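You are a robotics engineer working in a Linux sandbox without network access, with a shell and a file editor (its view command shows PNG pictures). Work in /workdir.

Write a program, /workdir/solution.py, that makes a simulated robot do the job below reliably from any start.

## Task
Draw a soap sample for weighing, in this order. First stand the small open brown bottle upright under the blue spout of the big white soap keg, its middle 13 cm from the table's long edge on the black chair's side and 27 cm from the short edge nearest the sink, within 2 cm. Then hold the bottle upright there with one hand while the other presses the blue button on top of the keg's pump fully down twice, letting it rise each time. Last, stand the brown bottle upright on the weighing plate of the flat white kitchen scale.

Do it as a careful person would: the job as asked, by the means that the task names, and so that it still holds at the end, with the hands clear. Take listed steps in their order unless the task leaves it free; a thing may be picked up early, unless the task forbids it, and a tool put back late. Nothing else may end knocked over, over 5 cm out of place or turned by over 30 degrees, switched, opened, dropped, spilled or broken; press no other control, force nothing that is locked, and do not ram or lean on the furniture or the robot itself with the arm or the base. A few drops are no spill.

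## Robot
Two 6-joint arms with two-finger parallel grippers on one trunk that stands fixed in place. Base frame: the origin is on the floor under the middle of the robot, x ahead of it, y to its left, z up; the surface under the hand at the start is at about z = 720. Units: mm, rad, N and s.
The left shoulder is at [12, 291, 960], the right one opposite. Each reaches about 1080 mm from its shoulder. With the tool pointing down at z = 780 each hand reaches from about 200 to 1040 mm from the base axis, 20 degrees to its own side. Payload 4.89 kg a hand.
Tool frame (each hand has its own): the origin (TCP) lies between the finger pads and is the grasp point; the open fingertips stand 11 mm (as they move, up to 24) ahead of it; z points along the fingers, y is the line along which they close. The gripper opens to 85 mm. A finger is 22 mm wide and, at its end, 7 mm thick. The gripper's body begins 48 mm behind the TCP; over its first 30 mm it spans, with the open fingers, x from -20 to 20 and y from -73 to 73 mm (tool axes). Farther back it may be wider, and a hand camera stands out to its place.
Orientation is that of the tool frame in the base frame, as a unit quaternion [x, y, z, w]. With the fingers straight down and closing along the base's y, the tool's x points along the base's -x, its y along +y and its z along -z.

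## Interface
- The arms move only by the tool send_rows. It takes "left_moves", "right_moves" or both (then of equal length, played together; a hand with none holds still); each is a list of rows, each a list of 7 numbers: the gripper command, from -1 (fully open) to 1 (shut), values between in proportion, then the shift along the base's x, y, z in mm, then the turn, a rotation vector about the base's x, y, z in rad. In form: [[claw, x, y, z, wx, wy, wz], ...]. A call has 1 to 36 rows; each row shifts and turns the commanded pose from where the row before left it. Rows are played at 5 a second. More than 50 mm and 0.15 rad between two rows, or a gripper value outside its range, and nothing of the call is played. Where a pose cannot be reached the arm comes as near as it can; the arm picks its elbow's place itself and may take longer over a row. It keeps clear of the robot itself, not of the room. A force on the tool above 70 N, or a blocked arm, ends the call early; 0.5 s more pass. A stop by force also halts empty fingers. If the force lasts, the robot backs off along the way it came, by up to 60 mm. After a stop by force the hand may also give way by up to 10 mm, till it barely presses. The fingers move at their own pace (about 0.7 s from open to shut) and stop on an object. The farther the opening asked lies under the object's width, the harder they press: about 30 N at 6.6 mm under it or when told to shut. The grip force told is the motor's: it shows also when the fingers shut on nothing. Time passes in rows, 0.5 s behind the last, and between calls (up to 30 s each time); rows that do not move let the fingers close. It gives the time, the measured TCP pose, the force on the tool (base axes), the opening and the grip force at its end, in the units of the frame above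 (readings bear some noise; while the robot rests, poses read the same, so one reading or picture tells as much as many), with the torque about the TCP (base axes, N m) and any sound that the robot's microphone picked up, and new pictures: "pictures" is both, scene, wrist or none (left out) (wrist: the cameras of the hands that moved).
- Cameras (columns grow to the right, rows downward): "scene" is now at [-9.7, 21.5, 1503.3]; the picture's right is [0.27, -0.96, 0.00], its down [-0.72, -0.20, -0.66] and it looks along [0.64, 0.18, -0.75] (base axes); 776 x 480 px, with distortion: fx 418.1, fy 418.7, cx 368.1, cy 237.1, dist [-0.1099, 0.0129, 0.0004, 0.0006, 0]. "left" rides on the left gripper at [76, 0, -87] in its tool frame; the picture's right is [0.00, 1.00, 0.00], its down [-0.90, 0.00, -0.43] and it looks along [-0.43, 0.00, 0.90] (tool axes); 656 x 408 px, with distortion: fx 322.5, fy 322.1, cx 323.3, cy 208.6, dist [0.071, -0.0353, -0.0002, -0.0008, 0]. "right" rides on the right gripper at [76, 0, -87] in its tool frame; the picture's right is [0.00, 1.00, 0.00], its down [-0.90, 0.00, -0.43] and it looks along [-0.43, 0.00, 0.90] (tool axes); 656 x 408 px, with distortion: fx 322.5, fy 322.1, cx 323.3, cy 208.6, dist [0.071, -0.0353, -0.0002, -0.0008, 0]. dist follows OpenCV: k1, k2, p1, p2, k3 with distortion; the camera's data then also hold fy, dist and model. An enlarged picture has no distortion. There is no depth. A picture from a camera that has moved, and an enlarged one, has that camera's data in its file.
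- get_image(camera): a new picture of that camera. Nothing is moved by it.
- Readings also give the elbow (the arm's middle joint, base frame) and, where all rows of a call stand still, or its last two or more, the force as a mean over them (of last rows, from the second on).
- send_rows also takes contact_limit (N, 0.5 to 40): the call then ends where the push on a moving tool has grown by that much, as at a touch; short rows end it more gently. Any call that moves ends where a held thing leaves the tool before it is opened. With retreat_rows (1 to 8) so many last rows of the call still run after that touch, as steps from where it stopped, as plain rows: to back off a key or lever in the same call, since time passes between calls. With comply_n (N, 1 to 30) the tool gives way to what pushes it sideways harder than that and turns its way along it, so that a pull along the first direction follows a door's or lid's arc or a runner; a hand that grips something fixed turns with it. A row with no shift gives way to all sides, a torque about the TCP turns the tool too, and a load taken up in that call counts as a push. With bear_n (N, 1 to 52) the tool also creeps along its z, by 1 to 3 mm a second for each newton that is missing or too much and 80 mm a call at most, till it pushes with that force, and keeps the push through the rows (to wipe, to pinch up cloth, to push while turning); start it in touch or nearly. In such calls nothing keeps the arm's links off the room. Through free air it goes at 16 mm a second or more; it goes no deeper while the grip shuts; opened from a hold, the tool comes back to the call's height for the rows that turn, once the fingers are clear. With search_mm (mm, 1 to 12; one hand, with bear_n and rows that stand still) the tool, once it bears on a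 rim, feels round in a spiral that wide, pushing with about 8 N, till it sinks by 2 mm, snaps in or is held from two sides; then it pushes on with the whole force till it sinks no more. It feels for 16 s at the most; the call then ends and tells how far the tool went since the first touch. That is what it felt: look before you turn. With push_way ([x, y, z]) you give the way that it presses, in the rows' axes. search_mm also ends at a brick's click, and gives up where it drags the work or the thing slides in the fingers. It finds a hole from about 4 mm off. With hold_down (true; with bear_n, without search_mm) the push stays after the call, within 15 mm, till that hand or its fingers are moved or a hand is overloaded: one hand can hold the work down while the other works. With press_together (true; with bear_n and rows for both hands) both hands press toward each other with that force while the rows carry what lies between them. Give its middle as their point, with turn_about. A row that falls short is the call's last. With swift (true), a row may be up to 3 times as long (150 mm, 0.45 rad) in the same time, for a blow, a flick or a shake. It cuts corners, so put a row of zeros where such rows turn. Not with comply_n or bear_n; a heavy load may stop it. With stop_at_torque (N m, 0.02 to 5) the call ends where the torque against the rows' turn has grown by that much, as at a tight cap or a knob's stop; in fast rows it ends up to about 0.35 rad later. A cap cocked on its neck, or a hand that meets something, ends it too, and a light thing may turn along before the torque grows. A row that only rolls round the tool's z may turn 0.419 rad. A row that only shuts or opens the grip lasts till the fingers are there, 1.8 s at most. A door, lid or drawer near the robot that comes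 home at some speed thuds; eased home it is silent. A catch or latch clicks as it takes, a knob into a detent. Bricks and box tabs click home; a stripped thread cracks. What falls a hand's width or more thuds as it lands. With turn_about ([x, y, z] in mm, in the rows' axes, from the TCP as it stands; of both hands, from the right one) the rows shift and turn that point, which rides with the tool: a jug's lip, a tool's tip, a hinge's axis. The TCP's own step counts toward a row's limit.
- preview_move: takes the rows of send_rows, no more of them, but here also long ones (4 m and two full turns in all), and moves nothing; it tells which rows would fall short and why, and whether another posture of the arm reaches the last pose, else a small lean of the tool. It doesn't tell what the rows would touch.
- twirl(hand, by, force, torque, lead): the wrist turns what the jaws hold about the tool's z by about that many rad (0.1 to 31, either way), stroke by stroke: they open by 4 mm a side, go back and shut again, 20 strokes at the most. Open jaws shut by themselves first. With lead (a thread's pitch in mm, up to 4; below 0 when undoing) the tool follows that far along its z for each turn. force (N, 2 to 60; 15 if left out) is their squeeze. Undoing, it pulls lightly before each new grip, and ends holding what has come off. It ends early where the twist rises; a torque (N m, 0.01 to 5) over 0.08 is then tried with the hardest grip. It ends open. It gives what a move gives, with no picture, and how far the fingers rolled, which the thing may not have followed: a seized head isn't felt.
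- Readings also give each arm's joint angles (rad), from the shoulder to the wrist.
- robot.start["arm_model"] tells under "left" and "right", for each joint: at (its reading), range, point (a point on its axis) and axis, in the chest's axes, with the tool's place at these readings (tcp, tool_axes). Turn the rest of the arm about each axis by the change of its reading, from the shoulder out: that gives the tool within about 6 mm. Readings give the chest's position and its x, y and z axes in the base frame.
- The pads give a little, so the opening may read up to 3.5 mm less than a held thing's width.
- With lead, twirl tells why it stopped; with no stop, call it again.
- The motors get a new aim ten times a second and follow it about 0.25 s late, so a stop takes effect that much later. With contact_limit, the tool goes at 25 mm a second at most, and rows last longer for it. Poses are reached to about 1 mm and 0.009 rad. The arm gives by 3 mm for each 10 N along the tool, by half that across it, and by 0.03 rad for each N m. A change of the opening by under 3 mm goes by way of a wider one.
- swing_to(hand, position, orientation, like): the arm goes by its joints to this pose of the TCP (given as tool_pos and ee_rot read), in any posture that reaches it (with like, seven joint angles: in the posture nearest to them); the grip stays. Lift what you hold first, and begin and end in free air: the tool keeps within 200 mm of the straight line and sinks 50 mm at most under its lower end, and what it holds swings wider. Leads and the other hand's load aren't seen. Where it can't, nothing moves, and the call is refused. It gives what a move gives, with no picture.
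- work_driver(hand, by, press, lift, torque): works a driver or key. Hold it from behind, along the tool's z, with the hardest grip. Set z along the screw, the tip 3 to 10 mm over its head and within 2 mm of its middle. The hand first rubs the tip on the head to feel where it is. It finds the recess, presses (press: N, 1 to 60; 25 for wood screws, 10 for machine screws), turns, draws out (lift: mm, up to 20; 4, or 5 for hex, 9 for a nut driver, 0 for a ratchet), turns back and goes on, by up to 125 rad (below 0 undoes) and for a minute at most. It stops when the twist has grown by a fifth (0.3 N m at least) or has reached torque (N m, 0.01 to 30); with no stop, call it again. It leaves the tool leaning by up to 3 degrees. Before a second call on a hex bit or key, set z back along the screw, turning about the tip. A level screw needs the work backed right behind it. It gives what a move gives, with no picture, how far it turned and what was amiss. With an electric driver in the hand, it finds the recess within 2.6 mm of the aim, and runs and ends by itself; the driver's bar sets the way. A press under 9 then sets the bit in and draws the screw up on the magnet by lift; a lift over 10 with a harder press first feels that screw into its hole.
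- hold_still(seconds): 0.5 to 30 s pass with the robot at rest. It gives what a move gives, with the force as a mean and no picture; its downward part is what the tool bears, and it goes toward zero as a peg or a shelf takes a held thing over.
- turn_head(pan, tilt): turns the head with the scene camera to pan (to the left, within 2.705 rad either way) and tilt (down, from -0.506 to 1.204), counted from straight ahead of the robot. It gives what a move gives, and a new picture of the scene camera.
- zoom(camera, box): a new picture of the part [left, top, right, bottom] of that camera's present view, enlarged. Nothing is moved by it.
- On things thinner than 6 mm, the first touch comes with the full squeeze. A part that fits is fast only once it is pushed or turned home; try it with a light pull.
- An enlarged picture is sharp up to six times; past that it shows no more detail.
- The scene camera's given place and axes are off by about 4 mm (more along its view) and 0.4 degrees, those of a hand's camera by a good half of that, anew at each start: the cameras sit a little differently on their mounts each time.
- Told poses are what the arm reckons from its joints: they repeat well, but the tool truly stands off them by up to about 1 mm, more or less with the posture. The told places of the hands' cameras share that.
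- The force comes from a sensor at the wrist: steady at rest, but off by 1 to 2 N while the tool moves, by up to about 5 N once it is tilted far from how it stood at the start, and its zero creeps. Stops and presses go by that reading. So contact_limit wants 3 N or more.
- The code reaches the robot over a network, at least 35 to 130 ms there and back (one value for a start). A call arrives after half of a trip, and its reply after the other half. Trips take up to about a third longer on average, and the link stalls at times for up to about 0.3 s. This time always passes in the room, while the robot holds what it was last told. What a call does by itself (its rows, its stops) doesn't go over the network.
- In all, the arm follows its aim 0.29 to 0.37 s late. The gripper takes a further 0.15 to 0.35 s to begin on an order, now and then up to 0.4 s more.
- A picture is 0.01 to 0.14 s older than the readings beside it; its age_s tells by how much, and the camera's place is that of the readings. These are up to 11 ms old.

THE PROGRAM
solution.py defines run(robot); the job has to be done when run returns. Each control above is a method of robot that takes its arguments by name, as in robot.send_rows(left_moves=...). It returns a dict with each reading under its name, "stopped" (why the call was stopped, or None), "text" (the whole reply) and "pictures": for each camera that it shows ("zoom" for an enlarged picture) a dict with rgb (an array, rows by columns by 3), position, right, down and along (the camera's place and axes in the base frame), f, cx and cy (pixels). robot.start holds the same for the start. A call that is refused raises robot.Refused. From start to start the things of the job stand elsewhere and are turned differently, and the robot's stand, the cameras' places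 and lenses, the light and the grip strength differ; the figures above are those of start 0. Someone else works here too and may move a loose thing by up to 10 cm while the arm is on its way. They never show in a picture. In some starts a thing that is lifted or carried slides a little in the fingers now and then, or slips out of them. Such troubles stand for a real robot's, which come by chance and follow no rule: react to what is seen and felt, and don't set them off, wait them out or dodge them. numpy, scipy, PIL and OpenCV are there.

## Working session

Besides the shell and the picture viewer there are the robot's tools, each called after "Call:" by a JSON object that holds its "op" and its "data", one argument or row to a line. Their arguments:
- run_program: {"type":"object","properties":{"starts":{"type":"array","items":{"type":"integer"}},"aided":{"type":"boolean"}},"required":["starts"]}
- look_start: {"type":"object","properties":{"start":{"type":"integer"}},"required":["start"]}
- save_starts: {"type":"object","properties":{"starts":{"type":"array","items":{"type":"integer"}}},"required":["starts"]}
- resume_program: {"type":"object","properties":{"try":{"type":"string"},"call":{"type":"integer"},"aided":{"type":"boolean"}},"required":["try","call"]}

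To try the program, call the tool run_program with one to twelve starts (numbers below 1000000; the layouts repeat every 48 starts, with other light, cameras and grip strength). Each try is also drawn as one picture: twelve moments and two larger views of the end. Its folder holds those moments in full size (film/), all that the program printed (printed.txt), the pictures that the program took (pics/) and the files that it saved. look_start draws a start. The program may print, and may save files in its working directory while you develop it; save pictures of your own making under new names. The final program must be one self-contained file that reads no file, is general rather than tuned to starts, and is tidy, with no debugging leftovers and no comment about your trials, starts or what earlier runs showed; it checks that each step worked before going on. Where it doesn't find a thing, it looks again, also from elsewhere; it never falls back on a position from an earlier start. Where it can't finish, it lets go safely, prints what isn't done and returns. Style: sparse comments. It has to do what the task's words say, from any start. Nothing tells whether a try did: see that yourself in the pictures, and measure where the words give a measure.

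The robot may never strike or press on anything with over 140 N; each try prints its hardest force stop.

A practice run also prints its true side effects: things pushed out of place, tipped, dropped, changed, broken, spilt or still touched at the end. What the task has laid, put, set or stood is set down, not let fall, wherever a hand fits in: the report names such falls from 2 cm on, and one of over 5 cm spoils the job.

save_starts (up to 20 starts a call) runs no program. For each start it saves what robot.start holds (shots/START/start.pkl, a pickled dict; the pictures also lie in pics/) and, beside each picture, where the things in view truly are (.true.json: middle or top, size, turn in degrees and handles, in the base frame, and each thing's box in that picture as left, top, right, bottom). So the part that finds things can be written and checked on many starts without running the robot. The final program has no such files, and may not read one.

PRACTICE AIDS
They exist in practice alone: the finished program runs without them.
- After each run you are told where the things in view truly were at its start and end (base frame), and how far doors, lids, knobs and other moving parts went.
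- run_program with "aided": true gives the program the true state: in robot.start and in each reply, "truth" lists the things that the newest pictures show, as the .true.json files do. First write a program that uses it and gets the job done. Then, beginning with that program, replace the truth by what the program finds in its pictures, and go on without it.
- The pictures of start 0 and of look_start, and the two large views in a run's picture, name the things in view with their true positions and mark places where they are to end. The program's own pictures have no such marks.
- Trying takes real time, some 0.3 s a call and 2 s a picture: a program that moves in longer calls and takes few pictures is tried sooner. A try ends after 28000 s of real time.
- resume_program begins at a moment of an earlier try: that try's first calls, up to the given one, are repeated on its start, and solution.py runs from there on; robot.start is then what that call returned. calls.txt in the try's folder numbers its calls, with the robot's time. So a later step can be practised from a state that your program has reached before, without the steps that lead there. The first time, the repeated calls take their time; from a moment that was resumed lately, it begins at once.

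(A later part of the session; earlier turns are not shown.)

Call:
{"op": "run_program", "data": {
  "starts": [0,1,4,5,7,8,9,12,13,15,16,19],
  "aided": true
}}

```text
start 0: the program ran to its end; ended at 86 s after 50 calls; force stops 0; side effects: none; picture: runs/006_start0/film.png
truly, at the start (base frame, mm): brown bottle middle [783.0, 10.0, 770.0], turned 105.0 degrees; filling spot top [820.0, -60.0, 720.0], turned 180.0 degrees; soap pump middle [820.0, -210.0, 1040.0], slid to -0.0 (shut 0.0, open 40.0); kitchen scale pan top [623.0, 190.0, 738.0], turned -90.0 degrees
truly, at the end (base frame, mm): brown bottle middle [622.0, 190.0, 788.0], turned 130.0 degrees; filling spot top [820.0, -60.0, 720.0], turned 180.0 degrees; soap pump middle [820.0, -210.0, 1040.0], slid to -0.0 (shut 0.0, open 40.0); kitchen scale pan top [623.0, 190.0, 738.0], turned -90.0 degrees; small bottle middle [592.0, 363.0, 772.0], turned 100.0 degrees; small bottle middle [513.0, 360.0, 772.0], turned 60.0 degrees; kitchen scale middle [605.0, 190.0, 729.0], turned -90.0 degrees; kitchen scale tare button middle [519.0, 135.0, 739.0], slid to -0.0 (shut 0.0, open 2.0); small bottle middle [512.0, 431.0, 772.0], turned -20.0 degrees; small bottle middle [588.0, 435.0, 772.0], turned 20.0 degrees; bottle cap middle [605.0, -250.0, 817.0], turned 180.0 degrees; bottle cap middle [530.0, -180.0, 817.0], turned 180.0 degrees; funnel middle [343.0, 350.0, 764.0], turned 180.0 degrees; bottle cap middle [530.0, -260.0, 817.0], turned 180.0 degrees; measuring jug middle [850.0, 290.0, 792.0], turned -100.0 degrees; sponge middle [775.0, 110.0, 736.0]
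truly, parts that move: soap pump slides from 0 (shut) to 40 (open) mm: -0 at the start, -0 to 40 on the way, -0 at the end; kitchen scale tare button slides from 0 (shut) to 2 (open) mm: -0 at the start, -0 to -0 on the way, -0 at the end
.4 [818.1, -58.9, 767.8] [0.5, 0.5, -1.1] 39.1 30.4 | R 1041.1 30.8 | B [819.0, -60.0, 771.0] 0 40.0 
rise 48.8 [818.6, -59.0, 767.3] [0.7, 0.4, -1.5] 39.1 29.1 | R 1093.0 0.2 | B [819.0, -60.0, 770.0] 0 -0.0 
touch 51.0 [818.5, -59.0, 767.3] [0.1, 0.7, -1.4] 39.1 29.8 | R 1081.4 1.0 | B [819.0, -60.0, 770.0] 0 -0.0 stopped in row 8 (right hand): the force on the tool changed by as much as was asked; the commanded pose now l
press 54.5 [818.3, -58.9, 767.5] [0.7, 0.5, -1.2] 39.1 30.3 | R 1042.4 18.3 | B [819.0, -60.0, 770.0] 0 38.8 
press 55.9 [818.2, -58.9, 767.6] [0.8, 0.4, -1.4] 39.1 29.6 | R 1041.0 23.3 | B [819.0, -60.0, 770.0] 0 40.0 
press 57.2 [818.1, -58.9, 767.8] [0.9, 0.5, -1.7] 39.1 30.4 | R 1040.9 30.2 | B [819.0, -60.0, 771.0] 0 40.0 
rise 60.6 [818.6, -59.0, 767.3] [0.5, 0.7, -1.1] 39.1 29.6 | R 1093.1 -0.2 | B [819.0, -60.0, 770.0] 0 -0.0 
away 62.5 [818.5, -59.0, 767.3] [0.0, 0.6, -1.4] 39.1 30.3 | R 1200.4 0.4 | B [819.0, -60.0, 770.0] 0 -0.0 
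carry2 64.0 [818.4, -59.2, 782.8] [0.4, 0.5, -3.0] 39.1 29.9 | R 1200.1 0.2 | B [819.0, -60.0, 786.0] 0 -0.0 
carry2 65.5 [778.5, -34.3, 783.4] [0.5, 0.0, -2.6] 39.1 29.7 | R 1200.2 0.0 | B [779.0, -35.0, 786.0] 0 -0.0 
carry2 67.1 [738.5, -8.3, 783.5] [0.2, 0.7, -2.8] 39.1 30.1 | R 1200.2 0.0 | B [739.0, -9.0, 786.0] 0 -0.0 
carry2 68.6 [698.4, 16.1, 783.6] [0.2, 0.5, -2.2] 39.1 29.9 | R 1200.2 0.4 | B [699.0, 15.0, 786.0] 0 -0.0 
carry2 70.2 [658.7, 41.1, 783.1] [0.8, -0.6, -2.2] 39.1 29.2 | R 1200.1 0.1 | B [659.0, 40.0, 786.0] 0 -0.0 
up 71.7 [658.5, 41.3, 800.9] [-0.2, -0.1, -3.1] 39.1 30.0 | R 1200.1 0.3 | B [659.0, 40.0, 804.0] 0 -0.0 
over 73.4 [646.3, 91.1, 800.8] [0.1, -0.1, -2.2] 39.1 29.8 | R 1200.2 0.7 | B [647.0, 90.0, 803.0] 0 -0.0 
over 75.0 [633.8, 141.3, 800.8] [-0.2, -0.1, -2.5] 39.1 29.9 | R 1200.2 0.3 | B [635.0, 141.0, 804.0] 0 -0.0 
over 76.5 [621.2, 190.9, 801.6] [-0.1, -0.5, -2.2] 39.1 29.6 | R 1200.2 0.2 | B [622.0, 190.0, 804.0] 0 -0.0 
down2 80.2 [621.0, 190.6, 785.2] [0.3, 0.5, -0.9] 39.1 29.5 | R 1200.2 0.3 | B [622.0, 190.0, 788.0] 0 -0.0 stopped in row 15 (left hand): the force on the tool changed by as much as was asked; the commanded pose now l
open2 82.0 [621.0, 190.6, 785.2] [-0.2, 0.1, -1.1] 72.0 0.0 | R 1200.2 0.5 | B [622.0, 190.0, 788.0] 0 -0.0 
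back2 83.9 [560.0, 226.7, 855.9] [0.2, -0.4, -2.4] 72.0 0.0 | R 1200.2 0.9 | B [622.0, 190.0, 788.0] 0 -0.0 
end 85.7 [559.2, 226.9, 1056.4] [-0.2, -0.1, -2.9] 72.0 0.1 | R 1200.1 0.2 | B [622.0, 190.0, 788.0] 0 -0.0

start 1: the program ran to its end; ended at 87 s after 52 calls; force stops 0; side effects: none; picture: runs/006_start1/film.png
truly, at the start (base frame, mm): brown bottle middle [655.0, -45.0, 770.0], turned 147.0 degrees; filling spot top [870.0, -10.0, 720.0], turned 180.0 degrees; soap pump middle [870.0, -160.0, 1040.0], slid to -0.0 (shut 0.0, open 40.0); kitchen scale pan top [673.0, 240.0, 738.0], turned -90.0 degrees
truly, at the end (base frame, mm): brown bottle middle [673.0, 241.0, 788.0], turned 168.0 degrees; filling spot top [870.0, -10.0, 720.0], turned 180.0 degrees; soap pump middle [870.0, -160.0, 1040.0], slid to -0.0 (shut 0.0, open 40.0); kitchen scale pan top [673.0, 240.0, 738.0], turned -90.0 degrees; small bottle middle [642.0, 413.0, 772.0], turned 100.0 degrees; small bottle middle [563.0, 410.0, 772.0], turned 60.0 degrees; kitchen scale middle [655.0, 240.0, 729.0], turned -90.0 degrees; kitchen scale tare button middle [569.0, 185.0, 739.0], slid to -0.0 (shut 0.0, open 2.0); small bottle middle [562.0, 481.0, 772.0], turned -20.0 degrees; small bottle middle [638.0, 485.0, 772.0], turned 20.0 degrees; bottle cap middle [655.0, -200.0, 817.0], turned 180.0 degrees; bottle cap middle [580.0, -130.0, 817.0], turned 180.0 degrees; funnel middle [393.0, 400.0, 764.0], turned 180.0 degrees; bottle cap middle [580.0, -210.0, 817.0], turned 180.0 degrees; measuring jug middle [900.0, 340.0, 792.0], turned -100.0 degrees; sponge middle [825.0, 160.0, 736.0]
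truly, parts that move: soap pump slides from 0 (shut) to 40 (open) mm: -0 at the start, -0 to 40 on the way, -0 at the end; kitchen scale tare button slides from 0 (shut) to 2 (open) mm: -0 at the start, -0 to -0 on the way, -0 at the end
, -9.3, 767.9] [0.3, -1.0, -0.4] 39.1 36.6 | R 1041.0 27.9 | B [871.0, -10.0, 771.0] 0 40.0 
rise 50.2 [869.6, -9.4, 767.3] [0.5, -0.8, -0.3] 39.1 36.2 | R 1092.6 -0.4 | B [871.0, -10.0, 770.0] 0 -0.0 
touch 52.5 [869.6, -9.4, 767.3] [0.2, -0.6, -0.2] 39.1 36.5 | R 1081.4 1.1 | B [871.0, -10.0, 770.0] 0 -0.0 stopped in row 8 (right hand): the force on the tool changed by as much as was asked; the commanded pose now l
press 56.0 [869.2, -9.4, 767.6] [0.4, -1.2, 0.0] 39.1 36.7 | R 1042.2 18.4 | B [871.0, -10.0, 770.0] 0 38.9 
press 57.3 [869.2, -9.4, 767.7] [0.3, -1.2, -0.2] 39.1 36.8 | R 1041.0 22.6 | B [871.0, -10.0, 770.0] 0 40.0 
press 58.6 [869.0, -9.4, 767.9] [0.7, -1.2, -0.3] 39.1 36.7 | R 1040.9 28.7 | B [871.0, -10.0, 771.0] 0 40.0 
rise 62.0 [869.6, -9.4, 767.3] [0.6, -1.2, -0.2] 39.1 36.8 | R 1093.1 -0.2 | B [871.0, -10.0, 770.0] 0 -0.0 
away 63.9 [869.6, -9.4, 767.3] [1.1, -0.8, -0.1] 39.1 36.9 | R 1199.7 -0.3 | B [871.0, -10.0, 770.0] 0 -0.0 
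carry2 65.3 [869.8, -9.5, 782.6] [0.5, -0.4, -1.3] 39.1 36.7 | R 1200.0 -0.4 | B [871.0, -10.0, 786.0] 0 -0.0 
carry2 66.8 [829.2, 15.3, 782.8] [1.0, -1.2, -0.7] 39.1 36.8 | R 1200.0 -0.8 | B [830.0, 14.0, 786.0] 0 -0.0 
carry2 68.3 [788.6, 41.4, 782.9] [0.6, -0.9, -0.7] 39.1 36.7 | R 1199.9 -0.6 | B [790.0, 40.0, 786.0] 0 -0.0 
carry2 69.9 [749.1, 66.2, 783.1] [1.0, -0.5, -0.8] 39.1 36.9 | R 1200.0 -0.8 | B [751.0, 65.0, 786.0] 0 -0.0 
carry2 71.4 [708.1, 91.4, 783.2] [0.3, -0.9, -0.5] 39.1 36.7 | R 1200.0 -0.5 | B [710.0, 91.0, 786.0] 0 -0.0 
up 72.7 [708.3, 91.0, 800.6] [0.4, -0.6, -1.7] 39.1 36.7 | R 1200.0 -0.4 | B [710.0, 90.0, 804.0] 0 -0.0 
over 74.2 [695.5, 141.1, 801.6] [1.2, -0.3, -0.2] 39.1 36.8 | R 1200.0 -1.0 | B [697.0, 140.0, 804.0] 0 -0.0 
over 75.8 [683.7, 190.8, 800.9] [0.1, -0.8, -0.6] 39.1 36.6 | R 1200.0 -0.5 | B [685.0, 190.0, 804.0] 0 -0.0 
over 77.3 [671.2, 241.2, 800.9] [0.4, -0.6, -0.6] 38.8 36.1 | R 1200.0 -0.3 | B [672.0, 241.0, 804.0] 0 -0.0 
down2 80.6 [671.9, 240.8, 785.3] [1.0, -0.5, 1.3] 38.8 36.5 | R 1200.0 -1.3 | B [673.0, 240.0, 788.0] 0 -0.0 stopped in row 13 (left hand): the force on the tool changed by as much as was asked; the commanded pose now l
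open2 82.7 [671.8, 240.8, 785.3] [1.0, -0.4, 1.2] 72.8 0.0 | R 1200.0 -0.5 | B [673.0, 241.0, 788.0] 0 -0.0 
back2 84.7 [609.4, 276.5, 855.2] [0.7, -0.3, 0.5] 72.8 0.0 | R 1200.0 0.0 | B [673.0, 241.0, 788.0] 0 -0.0 
end 86.8 [610.2, 276.1, 1056.6] [1.1, -0.6, 0.2] 72.8 0.0 | R 1200.0 -0.9 | B [673.0, 241.0, 788.0] 0 -0.0

start 4: the program ran to its end; ended at 90 s after 52 calls; force stops 0; side effects: none; picture: runs/006_start4/film.png
truly, at the start (base frame, mm): brown bottle middle [667.0, 11.0, 770.0], turned 76.0 degrees; filling spot top [870.0, -60.0, 720.0], turned -180.0 degrees; soap pump middle [870.0, -210.0, 1040.0], slid to -0.0 (shut 0.0, open 40.0); kitchen scale pan top [673.0, 190.0, 738.0], turned -90.0 degrees
truly, at the end (base frame, mm): brown bottle middle [672.0, 189.0, 788.0], turned 102.0 degrees; filling spot top [870.0, -60.0, 720.0], turned -180.0 degrees; soap pump middle [870.0, -210.0, 1040.0], slid to -0.0 (shut 0.0, open 40.0); kitchen scale pan top [673.0, 190.0, 738.0], turned -90.0 degrees; small bottle middle [642.0, 363.0, 772.0], turned 100.0 degrees; small bottle middle [562.0, 360.0, 772.0], turned 60.0 degrees; kitchen scale middle [655.0, 190.0, 729.0], turned -90.0 degrees; kitchen scale tare button middle [569.0, 135.0, 739.0], slid to -0.0 (shut 0.0, open 2.0); small bottle middle [562.0, 431.0, 772.0], turned -20.0 degrees; small bottle middle [638.0, 435.0, 772.0], turned 20.0 degrees; bottle cap middle [655.0, -250.0, 817.0], turned -180.0 degrees; bottle cap middle [580.0, -180.0, 817.0], turned -180.0 degrees; bottle cap middle [580.0, -260.0, 817.0], turned -180.0 degrees; funnel middle [393.0, 350.0, 764.0], turned 180.0 degrees; measuring jug middle [900.0, 290.0, 792.0], turned -100.0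 degrees; sponge middle [825.0, 110.0, 736.0]
truly, parts that move: soap pump slides from 0 (shut) to 40 (open) mm: -0 at the start, -0 to 40 on the way, -0 at the end; kitchen scale tare button slides from 0 (shut) to 2 (open) mm: -0 at the start, -0 to -0 on the way, -0 at the end
ress 49.7 [867.6, -60.0, 768.2] [-0.1, 0.9, -0.5] 38.6 42.0 | R 1042.4 29.9 | B [868.0, -62.0, 771.0] 0 40.0 
rise 53.1 [868.1, -60.0, 767.6] [-0.6, 0.5, -0.5] 38.6 41.3 | R 1094.8 0.6 | B [869.0, -62.0, 770.0] 0 -0.0 
touch 55.3 [868.1, -60.0, 767.6] [-0.1, 0.7, -0.1] 38.6 41.7 | R 1082.9 1.6 | B [869.0, -62.0, 770.0] 0 -0.0 stopped in row 8 (right hand): the force on the tool changed by as much as was asked; the commanded pose now l
press 58.8 [867.8, -60.0, 767.8] [-0.8, -0.2, -0.2] 38.6 42.2 | R 1043.5 19.4 | B [869.0, -62.0, 770.0] 0 39.0 
press 60.2 [867.7, -60.0, 768.0] [-0.1, 0.0, 0.3] 38.6 42.1 | R 1042.5 24.3 | B [868.0, -62.0, 771.0] 0 40.0 
press 61.5 [867.6, -59.9, 768.1] [-0.6, 0.4, 0.3] 38.6 42.3 | R 1042.5 30.4 | B [868.0, -62.0, 771.0] 0 40.0 
rise 64.8 [868.1, -60.0, 767.6] [0.4, 0.6, 0.2] 38.6 42.3 | R 1094.7 0.9 | B [869.0, -62.0, 770.0] 0 -0.0 
away 66.8 [868.1, -60.1, 767.6] [0.4, 0.6, -0.1] 38.6 42.4 | R 1199.4 0.5 | B [869.0, -63.0, 770.0] 0 -0.0 
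carry2 68.2 [868.1, -60.2, 782.8] [0.2, 0.3, -0.9] 38.6 42.1 | R 1199.5 0.4 | B [869.0, -62.0, 785.0] 0 -0.0 
carry2 69.7 [828.2, -34.4, 783.2] [0.0, -0.2, -0.6] 38.6 41.6 | R 1199.5 0.3 | B [829.0, -37.0, 786.0] 0 -0.0 
carry2 71.2 [788.0, -9.5, 783.0] [0.2, 0.5, -1.0] 38.6 41.9 | R 1199.5 0.3 | B [789.0, -12.0, 786.0] 0 -0.0 
carry2 72.8 [748.1, 16.0, 782.9] [-0.3, 0.7, -0.2] 38.6 41.8 | R 1199.5 0.0 | B [749.0, 14.0, 785.0] 0 -0.0 
carry2 74.3 [708.5, 41.3, 783.2] [0.8, 0.1, -1.1] 38.6 42.3 | R 1199.5 0.4 | B [710.0, 39.0, 786.0] 0 -0.0 
up 75.7 [708.3, 40.9, 801.5] [0.3, 0.9, -1.5] 38.6 42.0 | R 1199.5 0.2 | B [709.0, 39.0, 804.0] 1 -0.0 
over 77.2 [696.2, 90.8, 801.2] [0.3, 0.5, -1.9] 38.6 41.9 | R 1199.5 0.5 | B [697.0, 89.0, 804.0] 0 -0.0 
over 78.8 [683.5, 141.2, 801.5] [0.0, 0.1, -1.2] 38.6 42.0 | R 1199.6 0.6 | B [685.0, 139.0, 804.0] 0 -0.0 
over 80.3 [671.2, 191.1, 801.1] [-0.2, 0.8, -0.8] 38.6 41.5 | R 1199.6 0.4 | B [673.0, 189.0, 803.0] 1 -0.0 
down2 83.7 [670.9, 190.9, 785.7] [0.1, 0.4, 0.2] 38.6 42.1 | R 1199.5 0.5 | B [672.0, 189.0, 788.0] 1 -0.0 stopped in row 13 (left hand): the force on the tool changed by as much as was asked; the commanded pose now l
open2 85.5 [670.9, 191.0, 785.7] [-0.4, 0.6, 0.4] 72.9 0.1 | R 1199.5 0.3 | B [672.0, 189.0, 788.0] 0 -0.0 
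back2 87.2 [610.1, 226.5, 855.5] [0.0, 1.2, 0.3] 72.9 0.0 | R 1199.5 0.1 | B [672.0, 189.0, 788.0] 0 -0.0 
end 89.3 [609.9, 226.3, 1055.9] [0.1, 0.8, -0.2] 72.9 0.1 | R 1199.4 0.3 | B [672.0, 189.0, 788.0] 0 -0.0

start 5: the program ran to its end; ended at 97 s after 54 calls; force stops 0; side effects: none; picture: runs/006_start5/film.png
truly, at the start (base frame, mm): brown bottle middle [568.0, 8.0, 770.0], turned -75.0 degrees; filling spot top [870.0, -10.0, 720.0], turned 180.0 degrees; soap pump middle [870.0, -160.0, 1040.0], slid to -0.0 (shut 0.0, open 40.0); kitchen scale pan top [673.0, 240.0, 738.0], turned -90.0 degrees
truly, at the end (base frame, mm): brown bottle middle [674.0, 240.0, 788.0], turned -48.0 degrees; filling spot top [870.0, -10.0, 720.0], turned 180.0 degrees; soap pump middle [870.0, -160.0, 1040.0], slid to -0.0 (shut 0.0, open 40.0); kitchen scale pan top [673.0, 240.0, 738.0], turned -90.0 degrees; small bottle middle [642.0, 413.0, 772.0], turned 100.0 degrees; small bottle middle [563.0, 410.0, 772.0], turned 60.0 degrees; kitchen scale middle [655.0, 240.0, 729.0], turned -90.0 degrees; kitchen scale tare button middle [569.0, 185.0, 739.0], slid to -0.0 (shut 0.0, open 2.0); small bottle middle [562.0, 481.0, 772.0], turned -20.0 degrees; small bottle middle [638.0, 485.0, 772.0], turned 20.0 degrees; bottle cap middle [655.0, -200.0, 817.0], turned 180.0 degrees; bottle cap middle [580.0, -130.0, 817.0], turned 180.0 degrees; funnel middle [393.0, 400.0, 764.0], turned 180.0 degrees; bottle cap middle [580.0, -210.0, 817.0], turned 180.0 degrees; measuring jug middle [900.0, 340.0, 792.0], turned -100.0 degrees; sponge middle [825.0, 160.0, 736.0]
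truly, parts that move: soap pump slides from 0 (shut) to 40 (open) mm: -0 at the start, -0 to 40 on the way, -0 at the end; kitchen scale tare button slides from 0 (shut) to 2 (open) mm: -0 at the start, -0 to -0 on the way, -0 at the end
] [-1.4, -0.3, -2.3] 38.7 24.0 | R 1039.9 28.1 | B [870.0, -10.0, 771.0] 0 40.0 
rise 59.0 [868.4, -7.9, 767.6] [-1.6, 0.2, -2.9] 38.7 23.9 | R 1091.0 -2.6 | B [870.0, -10.0, 770.0] 0 -0.0 
touch 61.5 [868.4, -7.9, 767.6] [-1.4, -0.2, -2.7] 38.7 23.7 | R 1080.4 0.2 | B [870.0, -10.0, 770.0] 0 -0.0 stopped in row 10 (right hand): the force on the tool changed by as much as was asked; the commanded pose now 
press 65.1 [868.1, -7.9, 767.8] [-1.8, -0.2, -3.2] 38.7 23.8 | R 1040.1 16.6 | B [870.0, -10.0, 770.0] 0 40.0 
press 66.4 [868.0, -7.9, 768.0] [-1.3, -0.7, -3.1] 38.7 23.8 | R 1040.0 21.8 | B [870.0, -10.0, 770.0] 0 40.0 
press 67.8 [867.8, -7.9, 768.2] [-1.5, -0.2, -3.2] 38.7 24.0 | R 1039.9 27.8 | B [870.0, -10.0, 771.0] 0 40.0 
rise 71.1 [868.3, -8.0, 767.7] [-1.6, 0.8, -2.8] 38.7 23.8 | R 1090.6 -2.5 | B [870.0, -10.0, 770.0] 0 -0.0 
away 73.2 [868.3, -8.1, 767.7] [-1.8, 0.3, -2.6] 38.7 23.8 | R 1200.3 -1.0 | B [870.0, -10.0, 770.0] 0 -0.0 
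carry2 74.8 [868.3, -8.0, 782.6] [-0.7, 0.2, -4.6] 38.7 24.0 | R 1200.1 -1.2 | B [870.0, -10.0, 785.0] 0 -0.0 
carry2 76.3 [828.0, 16.8, 783.3] [-0.9, 0.2, -4.2] 38.7 24.0 | R 1200.2 -1.0 | B [830.0, 15.0, 785.0] 0 -0.0 
carry2 77.8 [787.9, 41.5, 783.1] [-0.5, 0.0, -3.0] 38.7 23.7 | R 1200.1 -0.6 | B [790.0, 40.0, 785.0] 0 -0.0 
carry2 79.4 [747.8, 66.4, 782.6] [-1.7, -0.1, -3.5] 38.7 23.6 | R 1200.1 -1.1 | B [750.0, 65.0, 785.0] 0 -0.0 
carry2 81.0 [708.8, 91.4, 783.6] [-0.7, 0.8, -2.9] 38.7 24.0 | R 1200.2 -0.5 | B [711.0, 90.0, 786.0] 0 -0.0 
up 82.3 [708.8, 91.4, 800.4] [-1.1, 0.4, -3.7] 38.7 23.8 | R 1200.1 -0.9 | B [711.0, 90.0, 803.0] 0 -0.0 
over 83.9 [696.5, 141.3, 800.8] [-0.9, 0.1, -3.1] 38.7 24.2 | R 1200.1 -0.7 | B [699.0, 140.0, 803.0] 0 -0.0 
over 85.4 [683.1, 191.2, 800.7] [-0.4, 0.1, -3.9] 38.7 23.5 | R 1200.2 -1.4 | B [685.0, 190.0, 803.0] 0 -0.0 
over 87.0 [672.0, 241.6, 801.3] [-0.6, 0.0, -3.5] 38.7 23.5 | R 1200.2 -1.4 | B [674.0, 240.0, 804.0] 0 -0.0 
down2 90.7 [671.8, 241.1, 785.6] [-1.4, 0.6, -1.1] 38.7 23.9 | R 1200.2 -0.4 | B [674.0, 240.0, 788.0] 0 -0.0 stopped in row 15 (left hand): the force on the tool changed by as much as was asked; the commanded pose now l
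open2 92.5 [671.9, 241.1, 785.6] [-1.8, 0.0, -2.4] 72.0 0.1 | R 1200.2 -0.9 | B [674.0, 240.0, 788.0] 0 -0.0 
back2 94.4 [609.8, 277.0, 856.0] [-0.5, -0.3, -3.1] 72.0 0.1 | R 1200.2 -0.6 | B [674.0, 240.0, 788.0] 0 -0.0 
end 96.3 [609.2, 276.3, 1056.0] [-1.5, 0.4, -3.3] 72.0 0.1 | R 1200.2 -1.0 | B [674.0, 240.0, 788.0] 0 -0.0

start 7: the program ran to its end; ended at 85 s after 51 calls; force stops 0; side effects: none; picture: runs/006_start7/film.png
truly, at the start (base frame, mm): brown bottle middle [777.0, -28.0, 770.0], turned -170.0 degrees; filling spot top [920.0, -10.0, 720.0], turned 180.0 degrees; soap pump middle [920.0, -160.0, 1040.0], slid to -0.0 (shut 0.0, open 40.0); kitchen scale pan top [723.0, 240.0, 738.0], turned -90.0 degrees
truly, at the end (base frame, mm): brown bottle middle [723.0, 239.0, 788.0], turned -146.0 degrees; filling spot top [920.0, -10.0, 720.0], turned 180.0 degrees; soap pump middle [920.0, -160.0, 1040.0], slid to -0.0 (shut 0.0, open 40.0); kitchen scale pan top [723.0, 240.0, 738.0], turned -90.0 degrees; small bottle middle [692.0, 413.0, 772.0], turned 100.0 degrees; small bottle middle [613.0, 410.0, 772.0], turned 60.0 degrees; kitchen scale middle [705.0, 240.0, 729.0], turned -90.0 degrees; kitchen scale tare button middle [619.0, 185.0, 739.0], slid to -0.0 (shut 0.0, open 2.0); small bottle middle [612.0, 481.0, 772.0], turned -20.0 degrees; small bottle middle [688.0, 485.0, 772.0], turned 20.0 degrees; bottle cap middle [705.0, -200.0, 817.0], turned 180.0 degrees; funnel middle [443.0, 400.0, 764.0], turned 180.0 degrees; bottle cap middle [630.0, -130.0, 817.0], turned 180.0 degrees; bottle cap middle [630.0, -210.0, 817.0], turned 180.0 degrees; measuring jug middle [950.0, 340.0, 792.0], turned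 -100.0 degrees; sponge middle [875.0, 160.0, 736.0]
truly, parts that move: soap pump slides from 0 (shut) to 40 (open) mm: -0 at the start, -0 to 40 on the way, -0 at the end; kitchen scale tare button slides from 0 (shut) to 2 (open) mm: -0 at the start, -0 to -0 on the way, -0 at the end
7, -8.9, 767.3] [-0.6, -1.2, 1.2] 39.6 29.6 | R 1040.1 26.2 | B [920.0, -11.0, 771.0] 0 40.0 
rise 49.3 [919.2, -8.8, 766.9] [-0.3, -1.1, 1.3] 39.6 30.1 | R 1091.9 -0.9 | B [921.0, -11.0, 770.0] 0 -0.0 
touch 51.5 [919.1, -8.8, 766.9] [-0.6, -1.2, 1.4] 39.6 29.8 | R 1080.8 0.5 | B [921.0, -11.0, 770.0] 0 -0.0 stopped in row 8 (right hand): the force on the tool changed by as much as was asked; the commanded pose now l
press 55.0 [918.8, -8.8, 767.2] [-0.2, -1.3, 1.7] 39.6 29.9 | R 1042.4 16.8 | B [921.0, -11.0, 770.0] 0 37.8 
press 56.3 [918.7, -8.8, 767.3] [-0.7, -1.4, 1.4] 39.6 30.1 | R 1040.2 20.6 | B [921.0, -11.0, 770.0] 0 40.0 
press 57.6 [918.6, -8.8, 767.3] [-0.3, -1.3, 1.2] 39.6 29.8 | R 1040.1 26.6 | B [920.0, -11.0, 771.0] 0 40.0 
rise 60.9 [919.3, -8.9, 766.7] [-0.7, -1.5, 1.8] 39.6 30.0 | R 1092.1 -0.9 | B [921.0, -11.0, 770.0] 0 -0.0 
away 62.8 [919.2, -8.9, 766.7] [-0.2, -1.0, 1.3] 39.6 29.4 | R 1200.6 -0.1 | B [921.0, -11.0, 770.0] 0 -0.0 
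carry2 64.1 [919.3, -9.1, 783.8] [-0.6, -1.1, 0.1] 39.6 29.9 | R 1200.0 -0.4 | B [921.0, -11.0, 787.0] 0 -0.0 
carry2 65.6 [879.0, 16.8, 783.7] [0.0, -1.2, 0.1] 39.6 30.7 | R 1200.0 -0.3 | B [881.0, 15.0, 787.0] 1 -0.0 
carry2 67.1 [838.3, 41.1, 783.3] [-0.4, -2.1, 0.5] 39.6 29.7 | R 1200.0 0.2 | B [840.0, 40.0, 787.0] 0 -0.0 
carry2 68.6 [798.9, 66.3, 783.4] [-0.3, -1.9, 0.2] 39.6 29.9 | R 1200.0 0.3 | B [801.0, 65.0, 787.0] 1 -0.0 
carry2 70.1 [757.3, 91.5, 782.9] [-0.3, -2.1, 0.2] 39.6 29.9 | R 1200.0 -0.1 | B [759.0, 90.0, 786.0] 1 -0.0 
up 71.6 [757.5, 91.2, 801.6] [-0.9, -1.7, 0.0] 39.6 29.4 | R 1200.0 0.3 | B [759.0, 90.0, 805.0] 1 -0.0 
over 73.1 [746.0, 141.0, 800.9] [-0.7, -1.8, -0.1] 39.6 29.7 | R 1200.0 0.3 | B [748.0, 140.0, 804.0] 0 -0.0 
over 74.6 [733.6, 191.3, 801.6] [-0.5, -2.0, -0.2] 39.6 30.0 | R 1200.1 0.1 | B [735.0, 190.0, 805.0] 1 -0.0 
over 76.1 [721.0, 240.8, 800.8] [-0.7, -2.0, 0.1] 39.6 29.8 | R 1200.1 0.3 | B [723.0, 240.0, 804.0] 0 -0.0 
down2 79.5 [721.3, 240.4, 784.4] [-0.7, -1.5, 1.4] 39.6 30.1 | R 1200.0 -0.1 | B [723.0, 239.0, 788.0] 0 -0.0 stopped in row 14 (left hand): the force on the tool changed by as much as was asked; the commanded pose now l
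open2 81.0 [721.3, 240.4, 784.4] [-0.5, -1.4, 1.3] 72.4 0.0 | R 1200.1 0.2 | B [723.0, 239.0, 788.0] 0 -0.0 
back2 82.9 [659.7, 276.6, 856.1] [-0.3, -1.8, 0.5] 72.4 0.1 | R 1200.0 0.2 | B [723.0, 239.0, 788.0] 0 -0.0 
end 84.6 [659.9, 276.5, 1055.2] [-0.8, -1.7, 0.5] 72.4 0.1 | R 1199.9 -0.1 | B [723.0, 239.0, 788.0] 0 -0.0

start 8: the program ran to its end; ended at 86 s after 52 calls; force stops 0; side effects: none; picture: runs/006_start8/film.png
truly, at the start (base frame, mm): brown bottle middle [596.0, 124.0, 770.0], turned -3.0 degrees; filling spot top [820.0, 40.0, 720.0], turned 180.0 degrees; soap pump middle [820.0, -110.0, 1040.0], slid to -0.0 (shut 0.0, open 40.0); kitchen scale pan top [623.0, 290.0, 738.0], turned -90.0 degrees
truly, at the end (base frame, mm): brown bottle middle [625.0, 290.0, 788.0], turned 22.0 degrees; filling spot top [820.0, 40.0, 720.0], turned 180.0 degrees; soap pump middle [820.0, -110.0, 1040.0], slid to -0.0 (shut 0.0, open 40.0); kitchen scale pan top [623.0, 290.0, 738.0], turned -90.0 degrees; small bottle middle [592.0, 463.0, 772.0], turned 100.0 degrees; small bottle middle [513.0, 460.0, 772.0], turned 60.0 degrees; kitchen scale middle [605.0, 290.0, 729.0], turned -90.0 degrees; kitchen scale tare button middle [519.0, 235.0, 739.0], slid to -0.0 (shut 0.0, open 2.0); small bottle middle [512.0, 531.0, 772.0], turned -20.0 degrees; small bottle middle [588.0, 535.0, 772.0], turned 20.0 degrees; bottle cap middle [605.0, -150.0, 817.0], turned 180.0 degrees; bottle cap middle [530.0, -80.0, 817.0], turned 180.0 degrees; funnel middle [343.0, 450.0, 764.0], turned 180.0 degrees; bottle cap middle [530.0, -160.0, 817.0], turned 180.0 degrees; measuring jug middle [850.0, 390.0, 792.0], turned -100.0 degrees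; small bottle middle [593.0, 602.0, 772.0], turned -60.0 degrees
truly, parts that move: soap pump slides from 0 (shut) to 40 (open) mm: -0 at the start, -0 to 40 on the way, -0 at the end; kitchen scale tare button slides from 0 (shut) to 2 (open) mm: -0 at the start, -0 to -0 on the way, -0 at the end
0.0] 0 40.0 
press 46.9 [819.1, 41.6, 767.1] [1.9, 2.9, -0.7] 39.2 36.3 | R 1040.5 32.2 | B [822.0, 41.0, 770.0] 0 40.0 
rise 50.2 [819.6, 41.5, 766.6] [2.0, 2.8, -0.5] 39.2 36.7 | R 1092.7 1.6 | B [822.0, 40.0, 770.0] 0 -0.0 
touch 52.5 [819.5, 41.5, 766.6] [1.3, 3.0, -0.5] 39.2 36.8 | R 1081.1 2.4 | B [822.0, 41.0, 770.0] 0 -0.0 stopped in row 8 (right hand): the force on the tool changed by as much as was asked; the commanded pose now l
press 56.0 [819.2, 41.5, 766.8] [1.3, 2.8, -0.7] 39.2 37.0 | R 1041.2 20.1 | B [822.0, 41.0, 770.0] 0 39.6 
press 57.3 [819.1, 41.5, 766.9] [1.2, 2.6, -0.6] 39.2 37.1 | R 1040.7 25.2 | B [822.0, 41.0, 770.0] 0 40.0 
press 58.6 [819.0, 41.5, 767.1] [1.5, 2.3, -0.7] 39.2 36.9 | R 1040.7 31.4 | B [822.0, 41.0, 771.0] 0 40.0 
rise 61.9 [819.6, 41.5, 766.6] [1.6, 2.8, -0.2] 39.2 36.7 | R 1093.0 2.2 | B [822.0, 41.0, 770.0] 0 -0.0 
away 63.9 [819.5, 41.5, 766.6] [1.3, 2.5, -0.4] 39.2 36.8 | R 1199.7 0.4 | B [822.0, 40.0, 770.0] 0 -0.0 
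carry2 65.2 [819.9, 41.6, 783.1] [1.4, 2.5, -2.0] 39.2 36.5 | R 1199.3 0.1 | B [822.0, 40.0, 787.0] 0 -0.0 
carry2 66.7 [779.5, 66.6, 783.1] [1.8, 2.9, -1.7] 39.2 37.1 | R 1199.3 0.1 | B [782.0, 65.0, 787.0] 0 -0.0 
carry2 68.3 [739.0, 91.3, 782.9] [1.5, 2.5, -1.5] 39.2 37.1 | R 1199.3 0.0 | B [742.0, 90.0, 786.0] 0 -0.0 
carry2 69.8 [698.1, 115.9, 783.0] [2.0, 2.1, -1.3] 39.2 37.4 | R 1199.3 -0.4 | B [701.0, 115.0, 786.0] 0 -0.0 
carry2 71.3 [658.7, 141.4, 783.3] [2.0, 3.0, -1.3] 39.2 36.6 | R 1199.3 -0.1 | B [661.0, 140.0, 787.0] 0 -0.0 
up 72.6 [658.7, 140.9, 800.9] [1.3, 2.4, -1.8] 39.2 37.2 | R 1199.3 -0.4 | B [662.0, 140.0, 804.0] 0 -0.0 
over 74.1 [646.3, 190.9, 800.8] [1.3, 2.2, -1.6] 39.2 36.6 | R 1199.3 0.2 | B [649.0, 190.0, 804.0] 0 -0.0 
over 75.6 [633.7, 241.3, 800.4] [1.1, 2.5, -1.4] 39.2 36.9 | R 1199.4 0.4 | B [636.0, 241.0, 804.0] 0 -0.0 
over 77.2 [621.5, 290.7, 801.8] [1.7, 2.1, -1.8] 39.2 36.8 | R 1199.4 0.4 | B [624.0, 290.0, 805.0] 0 -0.0 
down2 80.5 [621.7, 290.8, 784.8] [1.7, 2.9, 0.4] 39.2 36.8 | R 1199.3 -0.1 | B [624.0, 290.0, 788.0] 0 -0.0 stopped in row 14 (left hand): the force on the tool changed by as much as was asked; the commanded pose now l
open2 82.2 [621.7, 290.8, 784.8] [1.5, 3.4, -0.3] 72.4 0.1 | R 1199.3 0.1 | B [625.0, 290.0, 788.0] 0 -0.0 
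back2 84.1 [559.7, 325.8, 855.8] [1.8, 2.6, -1.5] 72.4 0.0 | R 1199.4 0.6 | B [625.0, 290.0, 788.0] 0 -0.0 
end 86.0 [558.8, 326.5, 1055.2] [1.4, 2.3, -0.9] 72.4 0.1 | R 1199.3 -0.4 | B [625.0, 290.0, 788.0] 0 -0.0

start 9: the program ran to its end; ended at 82 s after 50 calls; force stops 0; side effects: none; picture: runs/006_start9/film.png
truly, at the start (base frame, mm): brown bottle middle [822.0, -11.0, 770.0], turned 88.0 degrees; filling spot top [920.0, -60.0, 720.0], turned -180.0 degrees; soap pump middle [920.0, -210.0, 1040.0], slid to -0.0 (shut 0.0, open 40.0); kitchen scale pan top [723.0, 190.0, 738.0], turned -90.0 degrees
truly, at the end (base frame, mm): brown bottle middle [724.0, 190.0, 788.0], turned 111.0 degrees; filling spot top [920.0, -60.0, 720.0], turned -180.0 degrees; soap pump middle [920.0, -210.0, 1040.0], slid to -0.0 (shut 0.0, open 40.0); kitchen scale pan top [723.0, 190.0, 738.0], turned -90.0 degrees; small bottle middle [692.0, 363.0, 772.0], turned 100.0 degrees; small bottle middle [612.0, 360.0, 772.0], turned 60.0 degrees; kitchen scale middle [705.0, 190.0, 729.0], turned -90.0 degrees; kitchen scale tare button middle [619.0, 135.0, 739.0], slid to -0.0 (shut 0.0, open 2.0); small bottle middle [612.0, 431.0, 772.0], turned -20.0 degrees; small bottle middle [688.0, 435.0, 772.0], turned 20.0 degrees; bottle cap middle [705.0, -250.0, 817.0], turned -180.0 degrees; bottle cap middle [630.0, -180.0, 817.0], turned -180.0 degrees; funnel middle [443.0, 350.0, 764.0], turned 180.0 degrees; bottle cap middle [630.0, -260.0, 817.0], turned -180.0 degrees; measuring jug middle [950.0, 290.0, 792.0], turned -100.0 degrees; sponge middle [875.0, 110.0, 736.0]
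truly, parts that move: soap pump slides from 0 (shut) to 40 (open) mm: -0 at the start, -0 to 40 on the way, -0 at the end; kitchen scale tare button slides from 0 (shut) to 2 (open) mm: -0 at the start, -0 to -0 on the way, -0 at the end
-58.3, 768.0] [-0.1, -1.4, 0.8] 39.2 31.9 | R 1040.9 27.3 | B [922.0, -59.0, 771.0] 0 40.0 
rise 46.9 [920.1, -58.4, 767.4] [0.3, -1.6, 0.9] 39.2 31.3 | R 1093.0 -0.4 | B [923.0, -60.0, 770.0] 0 -0.0 
touch 49.2 [920.1, -58.4, 767.4] [0.0, -1.5, 0.8] 39.2 32.3 | R 1081.3 0.8 | B [923.0, -60.0, 770.0] 0 -0.0 stopped in row 9 (right hand): the force on the tool changed by as much as was asked; the commanded pose now l
press 52.7 [919.8, -58.3, 767.7] [-0.3, -1.4, 0.5] 39.2 32.4 | R 1042.1 18.0 | B [922.0, -60.0, 770.0] 0 38.7 
press 54.0 [919.7, -58.3, 767.9] [-0.2, -1.2, 1.0] 39.2 32.7 | R 1040.8 22.0 | B [922.0, -60.0, 770.0] 0 40.0 
press 55.2 [919.7, -58.2, 768.1] [-0.5, -1.1, 0.9] 39.2 32.6 | R 1040.8 27.8 | B [922.0, -59.0, 771.0] 0 40.0 
rise 58.5 [920.2, -58.3, 767.4] [-0.4, -0.6, 0.8] 39.2 32.9 | R 1092.6 -0.1 | B [923.0, -60.0, 770.0] 0 -0.0 
away 60.4 [920.2, -58.3, 767.4] [0.3, -1.4, 1.3] 39.2 32.8 | R 1199.8 0.5 | B [923.0, -60.0, 770.0] 0 -0.0 
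carry2 61.7 [920.2, -58.5, 782.7] [-0.2, -1.4, -0.1] 39.2 32.9 | R 1199.8 0.7 | B [923.0, -60.0, 786.0] 0 -0.0 
carry2 63.2 [880.0, -33.7, 782.6] [-0.1, -1.4, 0.2] 39.2 32.5 | R 1199.9 0.4 | B [883.0, -35.0, 785.0] 0 -0.0 
carry2 64.7 [839.2, -8.7, 782.6] [-0.1, -1.4, 0.5] 39.2 33.1 | R 1199.9 1.0 | B [842.0, -10.0, 785.0] 0 -0.0 
carry2 66.2 [798.6, 16.1, 783.8] [-0.1, -1.3, 0.4] 39.2 32.6 | R 1199.8 0.6 | B [802.0, 15.0, 786.0] 0 -0.0 
carry2 67.7 [758.6, 42.0, 782.8] [-0.4, -2.0, 0.4] 39.2 32.9 | R 1199.9 0.5 | B [761.0, 41.0, 786.0] 0 -0.0 
up 69.1 [758.5, 40.9, 800.6] [-0.6, -2.2, 0.2] 39.2 32.5 | R 1199.9 0.3 | B [761.0, 40.0, 803.0] 0 -0.0 
over 70.6 [746.1, 91.4, 801.1] [-0.6, -1.7, 0.4] 39.2 32.8 | R 1199.9 0.0 | B [749.0, 90.0, 804.0] 0 -0.0 
over 72.1 [734.0, 141.2, 800.5] [-0.2, -2.0, 0.9] 39.2 32.6 | R 1199.9 -0.3 | B [737.0, 140.0, 803.0] 0 -0.0 
over 73.6 [721.1, 191.0, 801.6] [-0.3, -1.8, 0.2] 39.2 32.9 | R 1199.9 0.7 | B [724.0, 190.0, 804.0] 0 -0.0 
down2 77.2 [721.1, 190.8, 785.2] [-0.4, -1.2, 1.6] 39.2 32.9 | R 1199.9 0.2 | B [724.0, 190.0, 788.0] 0 -0.0 stopped in row 15 (left hand): the force on the tool changed by as much as was asked; the commanded pose now l
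open2 78.8 [721.1, 190.9, 785.2] [-0.8, -1.6, 1.2] 72.5 0.0 | R 1199.9 -0.1 | B [724.0, 190.0, 788.0] 0 -0.0 
back2 80.5 [659.4, 226.8, 855.8] [-0.2, -1.2, 1.1] 72.5 0.0 | R 1199.9 0.4 | B [724.0, 190.0, 788.0] 0 -0.0 
end 82.4 [660.1, 226.6, 1055.7] [-0.2, -1.3, 0.6] 72.5 0.1 | R 1199.8 0.8 | B [724.0, 190.0, 788.0] 0 -0.0

start 12: the program ran to its end; ended at 92 s after 54 calls; force stops 0; side effects: none; picture: runs/006_start12/film.png
truly, at the start (base frame, mm): brown bottle middle [495.0, -30.0, 770.0], turned -27.0 degrees; filling spot top [820.0, -10.0, 720.0], turned 180.0 degrees; soap pump middle [820.0, -160.0, 1040.0], slid to -0.0 (shut 0.0, open 40.0); kitchen scale pan top [623.0, 240.0, 738.0], turned -90.0 degrees
truly, at the end (base frame, mm): brown bottle middle [623.0, 241.0, 788.0], turned -2.0 degrees; filling spot top [820.0, -10.0, 720.0], turned 180.0 degrees; soap pump middle [820.0, -160.0, 1040.0], slid to -0.0 (shut 0.0, open 40.0); kitchen scale pan top [623.0, 240.0, 738.0], turned -90.0 degrees; small bottle middle [592.0, 413.0, 772.0], turned 100.0 degrees; small bottle middle [513.0, 410.0, 772.0], turned 60.0 degrees; kitchen scale middle [605.0, 240.0, 729.0], turned -90.0 degrees; kitchen scale tare button middle [519.0, 185.0, 739.0], slid to -0.0 (shut 0.0, open 2.0); small bottle middle [512.0, 481.0, 772.0], turned -20.0 degrees; small bottle middle [588.0, 485.0, 772.0], turned 20.0 degrees; bottle cap middle [605.0, -200.0, 817.0], turned 180.0 degrees; bottle cap middle [530.0, -130.0, 817.0], turned 180.0 degrees; funnel middle [343.0, 400.0, 764.0], turned 180.0 degrees; bottle cap middle [530.0, -210.0, 817.0], turned 180.0 degrees; measuring jug middle [850.0, 340.0, 792.0], turned -100.0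 degrees; small bottle middle [593.0, 552.0, 772.0], turned -60.0 degrees
truly, parts that move: soap pump slides from 0 (shut) to 40 (open) mm: -0 at the start, -0 to 40 on the way, -0 at the end; kitchen scale tare button slides from 0 (shut) to 2 (open) mm: -0 at the start, -0 to -0 on the way, -0 at the end
.2, 767.8] [0.5, -0.7, -3.3] 39.7 21.3 | R 1041.0 32.2 | B [821.0, -10.0, 771.0] 0 40.0 
rise 54.5 [819.9, -9.3, 767.2] [0.2, -1.2, -3.5] 39.7 21.0 | R 1092.9 1.6 | B [821.0, -10.0, 770.0] 0 -0.0 
touch 56.7 [819.9, -9.3, 767.2] [0.2, -1.1, -3.7] 39.7 21.0 | R 1081.5 2.4 | B [821.0, -10.0, 770.0] 0 -0.0 stopped in row 8 (right hand): the force on the tool changed by as much as was asked; the commanded pose now l
press 60.2 [819.6, -9.3, 767.5] [0.8, -1.7, -2.8] 39.7 20.5 | R 1042.4 19.8 | B [821.0, -10.0, 770.0] 0 38.6 
press 61.6 [819.6, -9.3, 767.5] [0.2, -1.8, -3.3] 39.7 20.7 | R 1041.1 24.2 | B [821.0, -10.0, 770.0] 0 40.0 
press 62.9 [819.4, -9.2, 767.7] [0.3, -1.2, -3.5] 39.7 21.0 | R 1041.1 31.8 | B [821.0, -10.0, 771.0] 0 40.0 
rise 66.2 [820.0, -9.3, 767.2] [0.9, -1.6, -3.0] 39.7 21.3 | R 1092.7 1.7 | B [821.0, -10.0, 770.0] 0 -0.0 
away 68.3 [819.9, -9.3, 767.2] [0.3, -1.5, -3.2] 39.7 21.0 | R 1200.6 -0.7 | B [821.0, -10.0, 770.0] 0 -0.0 
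carry2 69.7 [819.9, -9.3, 783.0] [0.3, -1.3, -4.1] 39.7 21.3 | R 1200.5 -0.2 | B [821.0, -10.0, 786.0] 0 -0.0 
carry2 71.3 [779.7, 15.8, 782.8] [0.1, -1.8, -4.1] 39.7 20.6 | R 1200.6 -0.2 | B [781.0, 15.0, 786.0] 1 -0.0 
carry2 72.8 [738.3, 41.5, 783.0] [0.7, -1.5, -3.8] 39.7 20.9 | R 1200.5 -0.7 | B [740.0, 41.0, 786.0] 0 -0.0 
carry2 74.4 [699.4, 65.9, 783.1] [0.2, -2.1, -4.1] 39.7 20.4 | R 1200.6 0.0 | B [701.0, 65.0, 786.0] 0 -0.0 
carry2 75.9 [657.6, 90.9, 782.7] [0.2, -1.4, -3.8] 39.7 20.9 | R 1200.6 -0.4 | B [659.0, 90.0, 786.0] 1 -0.0 
up 77.5 [657.8, 91.6, 801.9] [0.5, -1.8, -3.0] 39.7 20.7 | R 1200.6 -0.8 | B [659.0, 91.0, 805.0] 0 -0.0 
over 79.0 [645.1, 141.3, 801.3] [0.1, -1.9, -3.5] 39.7 20.9 | R 1200.6 -0.4 | B [647.0, 141.0, 804.0] 1 -0.0 
over 80.6 [633.6, 190.6, 800.7] [-0.1, -2.1, -3.3] 39.7 21.0 | R 1200.6 -0.6 | B [635.0, 190.0, 804.0] 1 -0.0 
over 82.1 [621.5, 241.7, 801.3] [0.6, -1.8, -3.1] 39.7 21.2 | R 1200.6 -0.8 | B [623.0, 241.0, 804.0] 0 -0.0 
down2 85.8 [621.2, 241.8, 785.3] [0.4, -2.1, -1.9] 39.7 20.6 | R 1200.6 -0.1 | B [623.0, 241.0, 788.0] 1 -0.0 stopped in row 15 (left hand): the force on the tool changed by as much as was asked; the commanded pose now l
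open2 87.8 [621.2, 241.8, 785.3] [0.2, -1.9, -3.0] 72.8 0.2 | R 1200.6 -0.5 | B [623.0, 241.0, 788.0] 0 -0.0 
back2 89.5 [559.5, 276.1, 855.4] [0.4, -1.9, -2.7] 72.8 0.1 | R 1200.6 -0.5 | B [623.0, 241.0, 788.0] 0 -0.0 
end 91.4 [559.9, 276.8, 1055.9] [0.9, -2.3, -2.7] 72.8 0.0 | R 1200.5 -0.3 | B [623.0, 241.0, 788.0] 0 -0.0

start 13: the program ran to its end; ended at 90 s after 54 calls; force stops 0; side effects: none; picture: runs/006_start13/film.png
truly, at the start (base frame, mm): brown bottle middle [554.0, 93.0, 770.0], turned 0.0 degrees; filling spot top [870.0, -10.0, 720.0], turned -180.0 degrees; soap pump middle [870.0, -160.0, 1040.0], slid to -0.0 (shut 0.0, open 40.0); kitchen scale pan top [673.0, 240.0, 738.0], turned -90.0 degrees
truly, at the end (base frame, mm): brown bottle middle [672.0, 239.0, 788.0], turned 21.0 degrees; filling spot top [870.0, -10.0, 720.0], turned -180.0 degrees; soap pump middle [870.0, -160.0, 1040.0], slid to -0.0 (shut 0.0, open 40.0); kitchen scale pan top [673.0, 240.0, 738.0], turned -90.0 degrees; small bottle middle [642.0, 413.0, 772.0], turned 100.0 degrees; small bottle middle [562.0, 410.0, 772.0], turned 60.0 degrees; kitchen scale middle [655.0, 240.0, 729.0], turned -90.0 degrees; kitchen scale tare button middle [569.0, 185.0, 739.0], slid to -0.0 (shut 0.0, open 2.0); small bottle middle [562.0, 481.0, 772.0], turned -20.0 degrees; small bottle middle [638.0, 485.0, 772.0], turned 20.0 degrees; bottle cap middle [655.0, -200.0, 817.0], turned -180.0 degrees; bottle cap middle [580.0, -130.0, 817.0], turned -180.0 degrees; funnel middle [393.0, 400.0, 764.0], turned 180.0 degrees; bottle cap middle [580.0, -210.0, 817.0], turned -180.0 degrees; measuring jug middle [900.0, 340.0, 792.0], turned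 -100.0 degrees; sponge middle [825.0, 160.0, 736.0]
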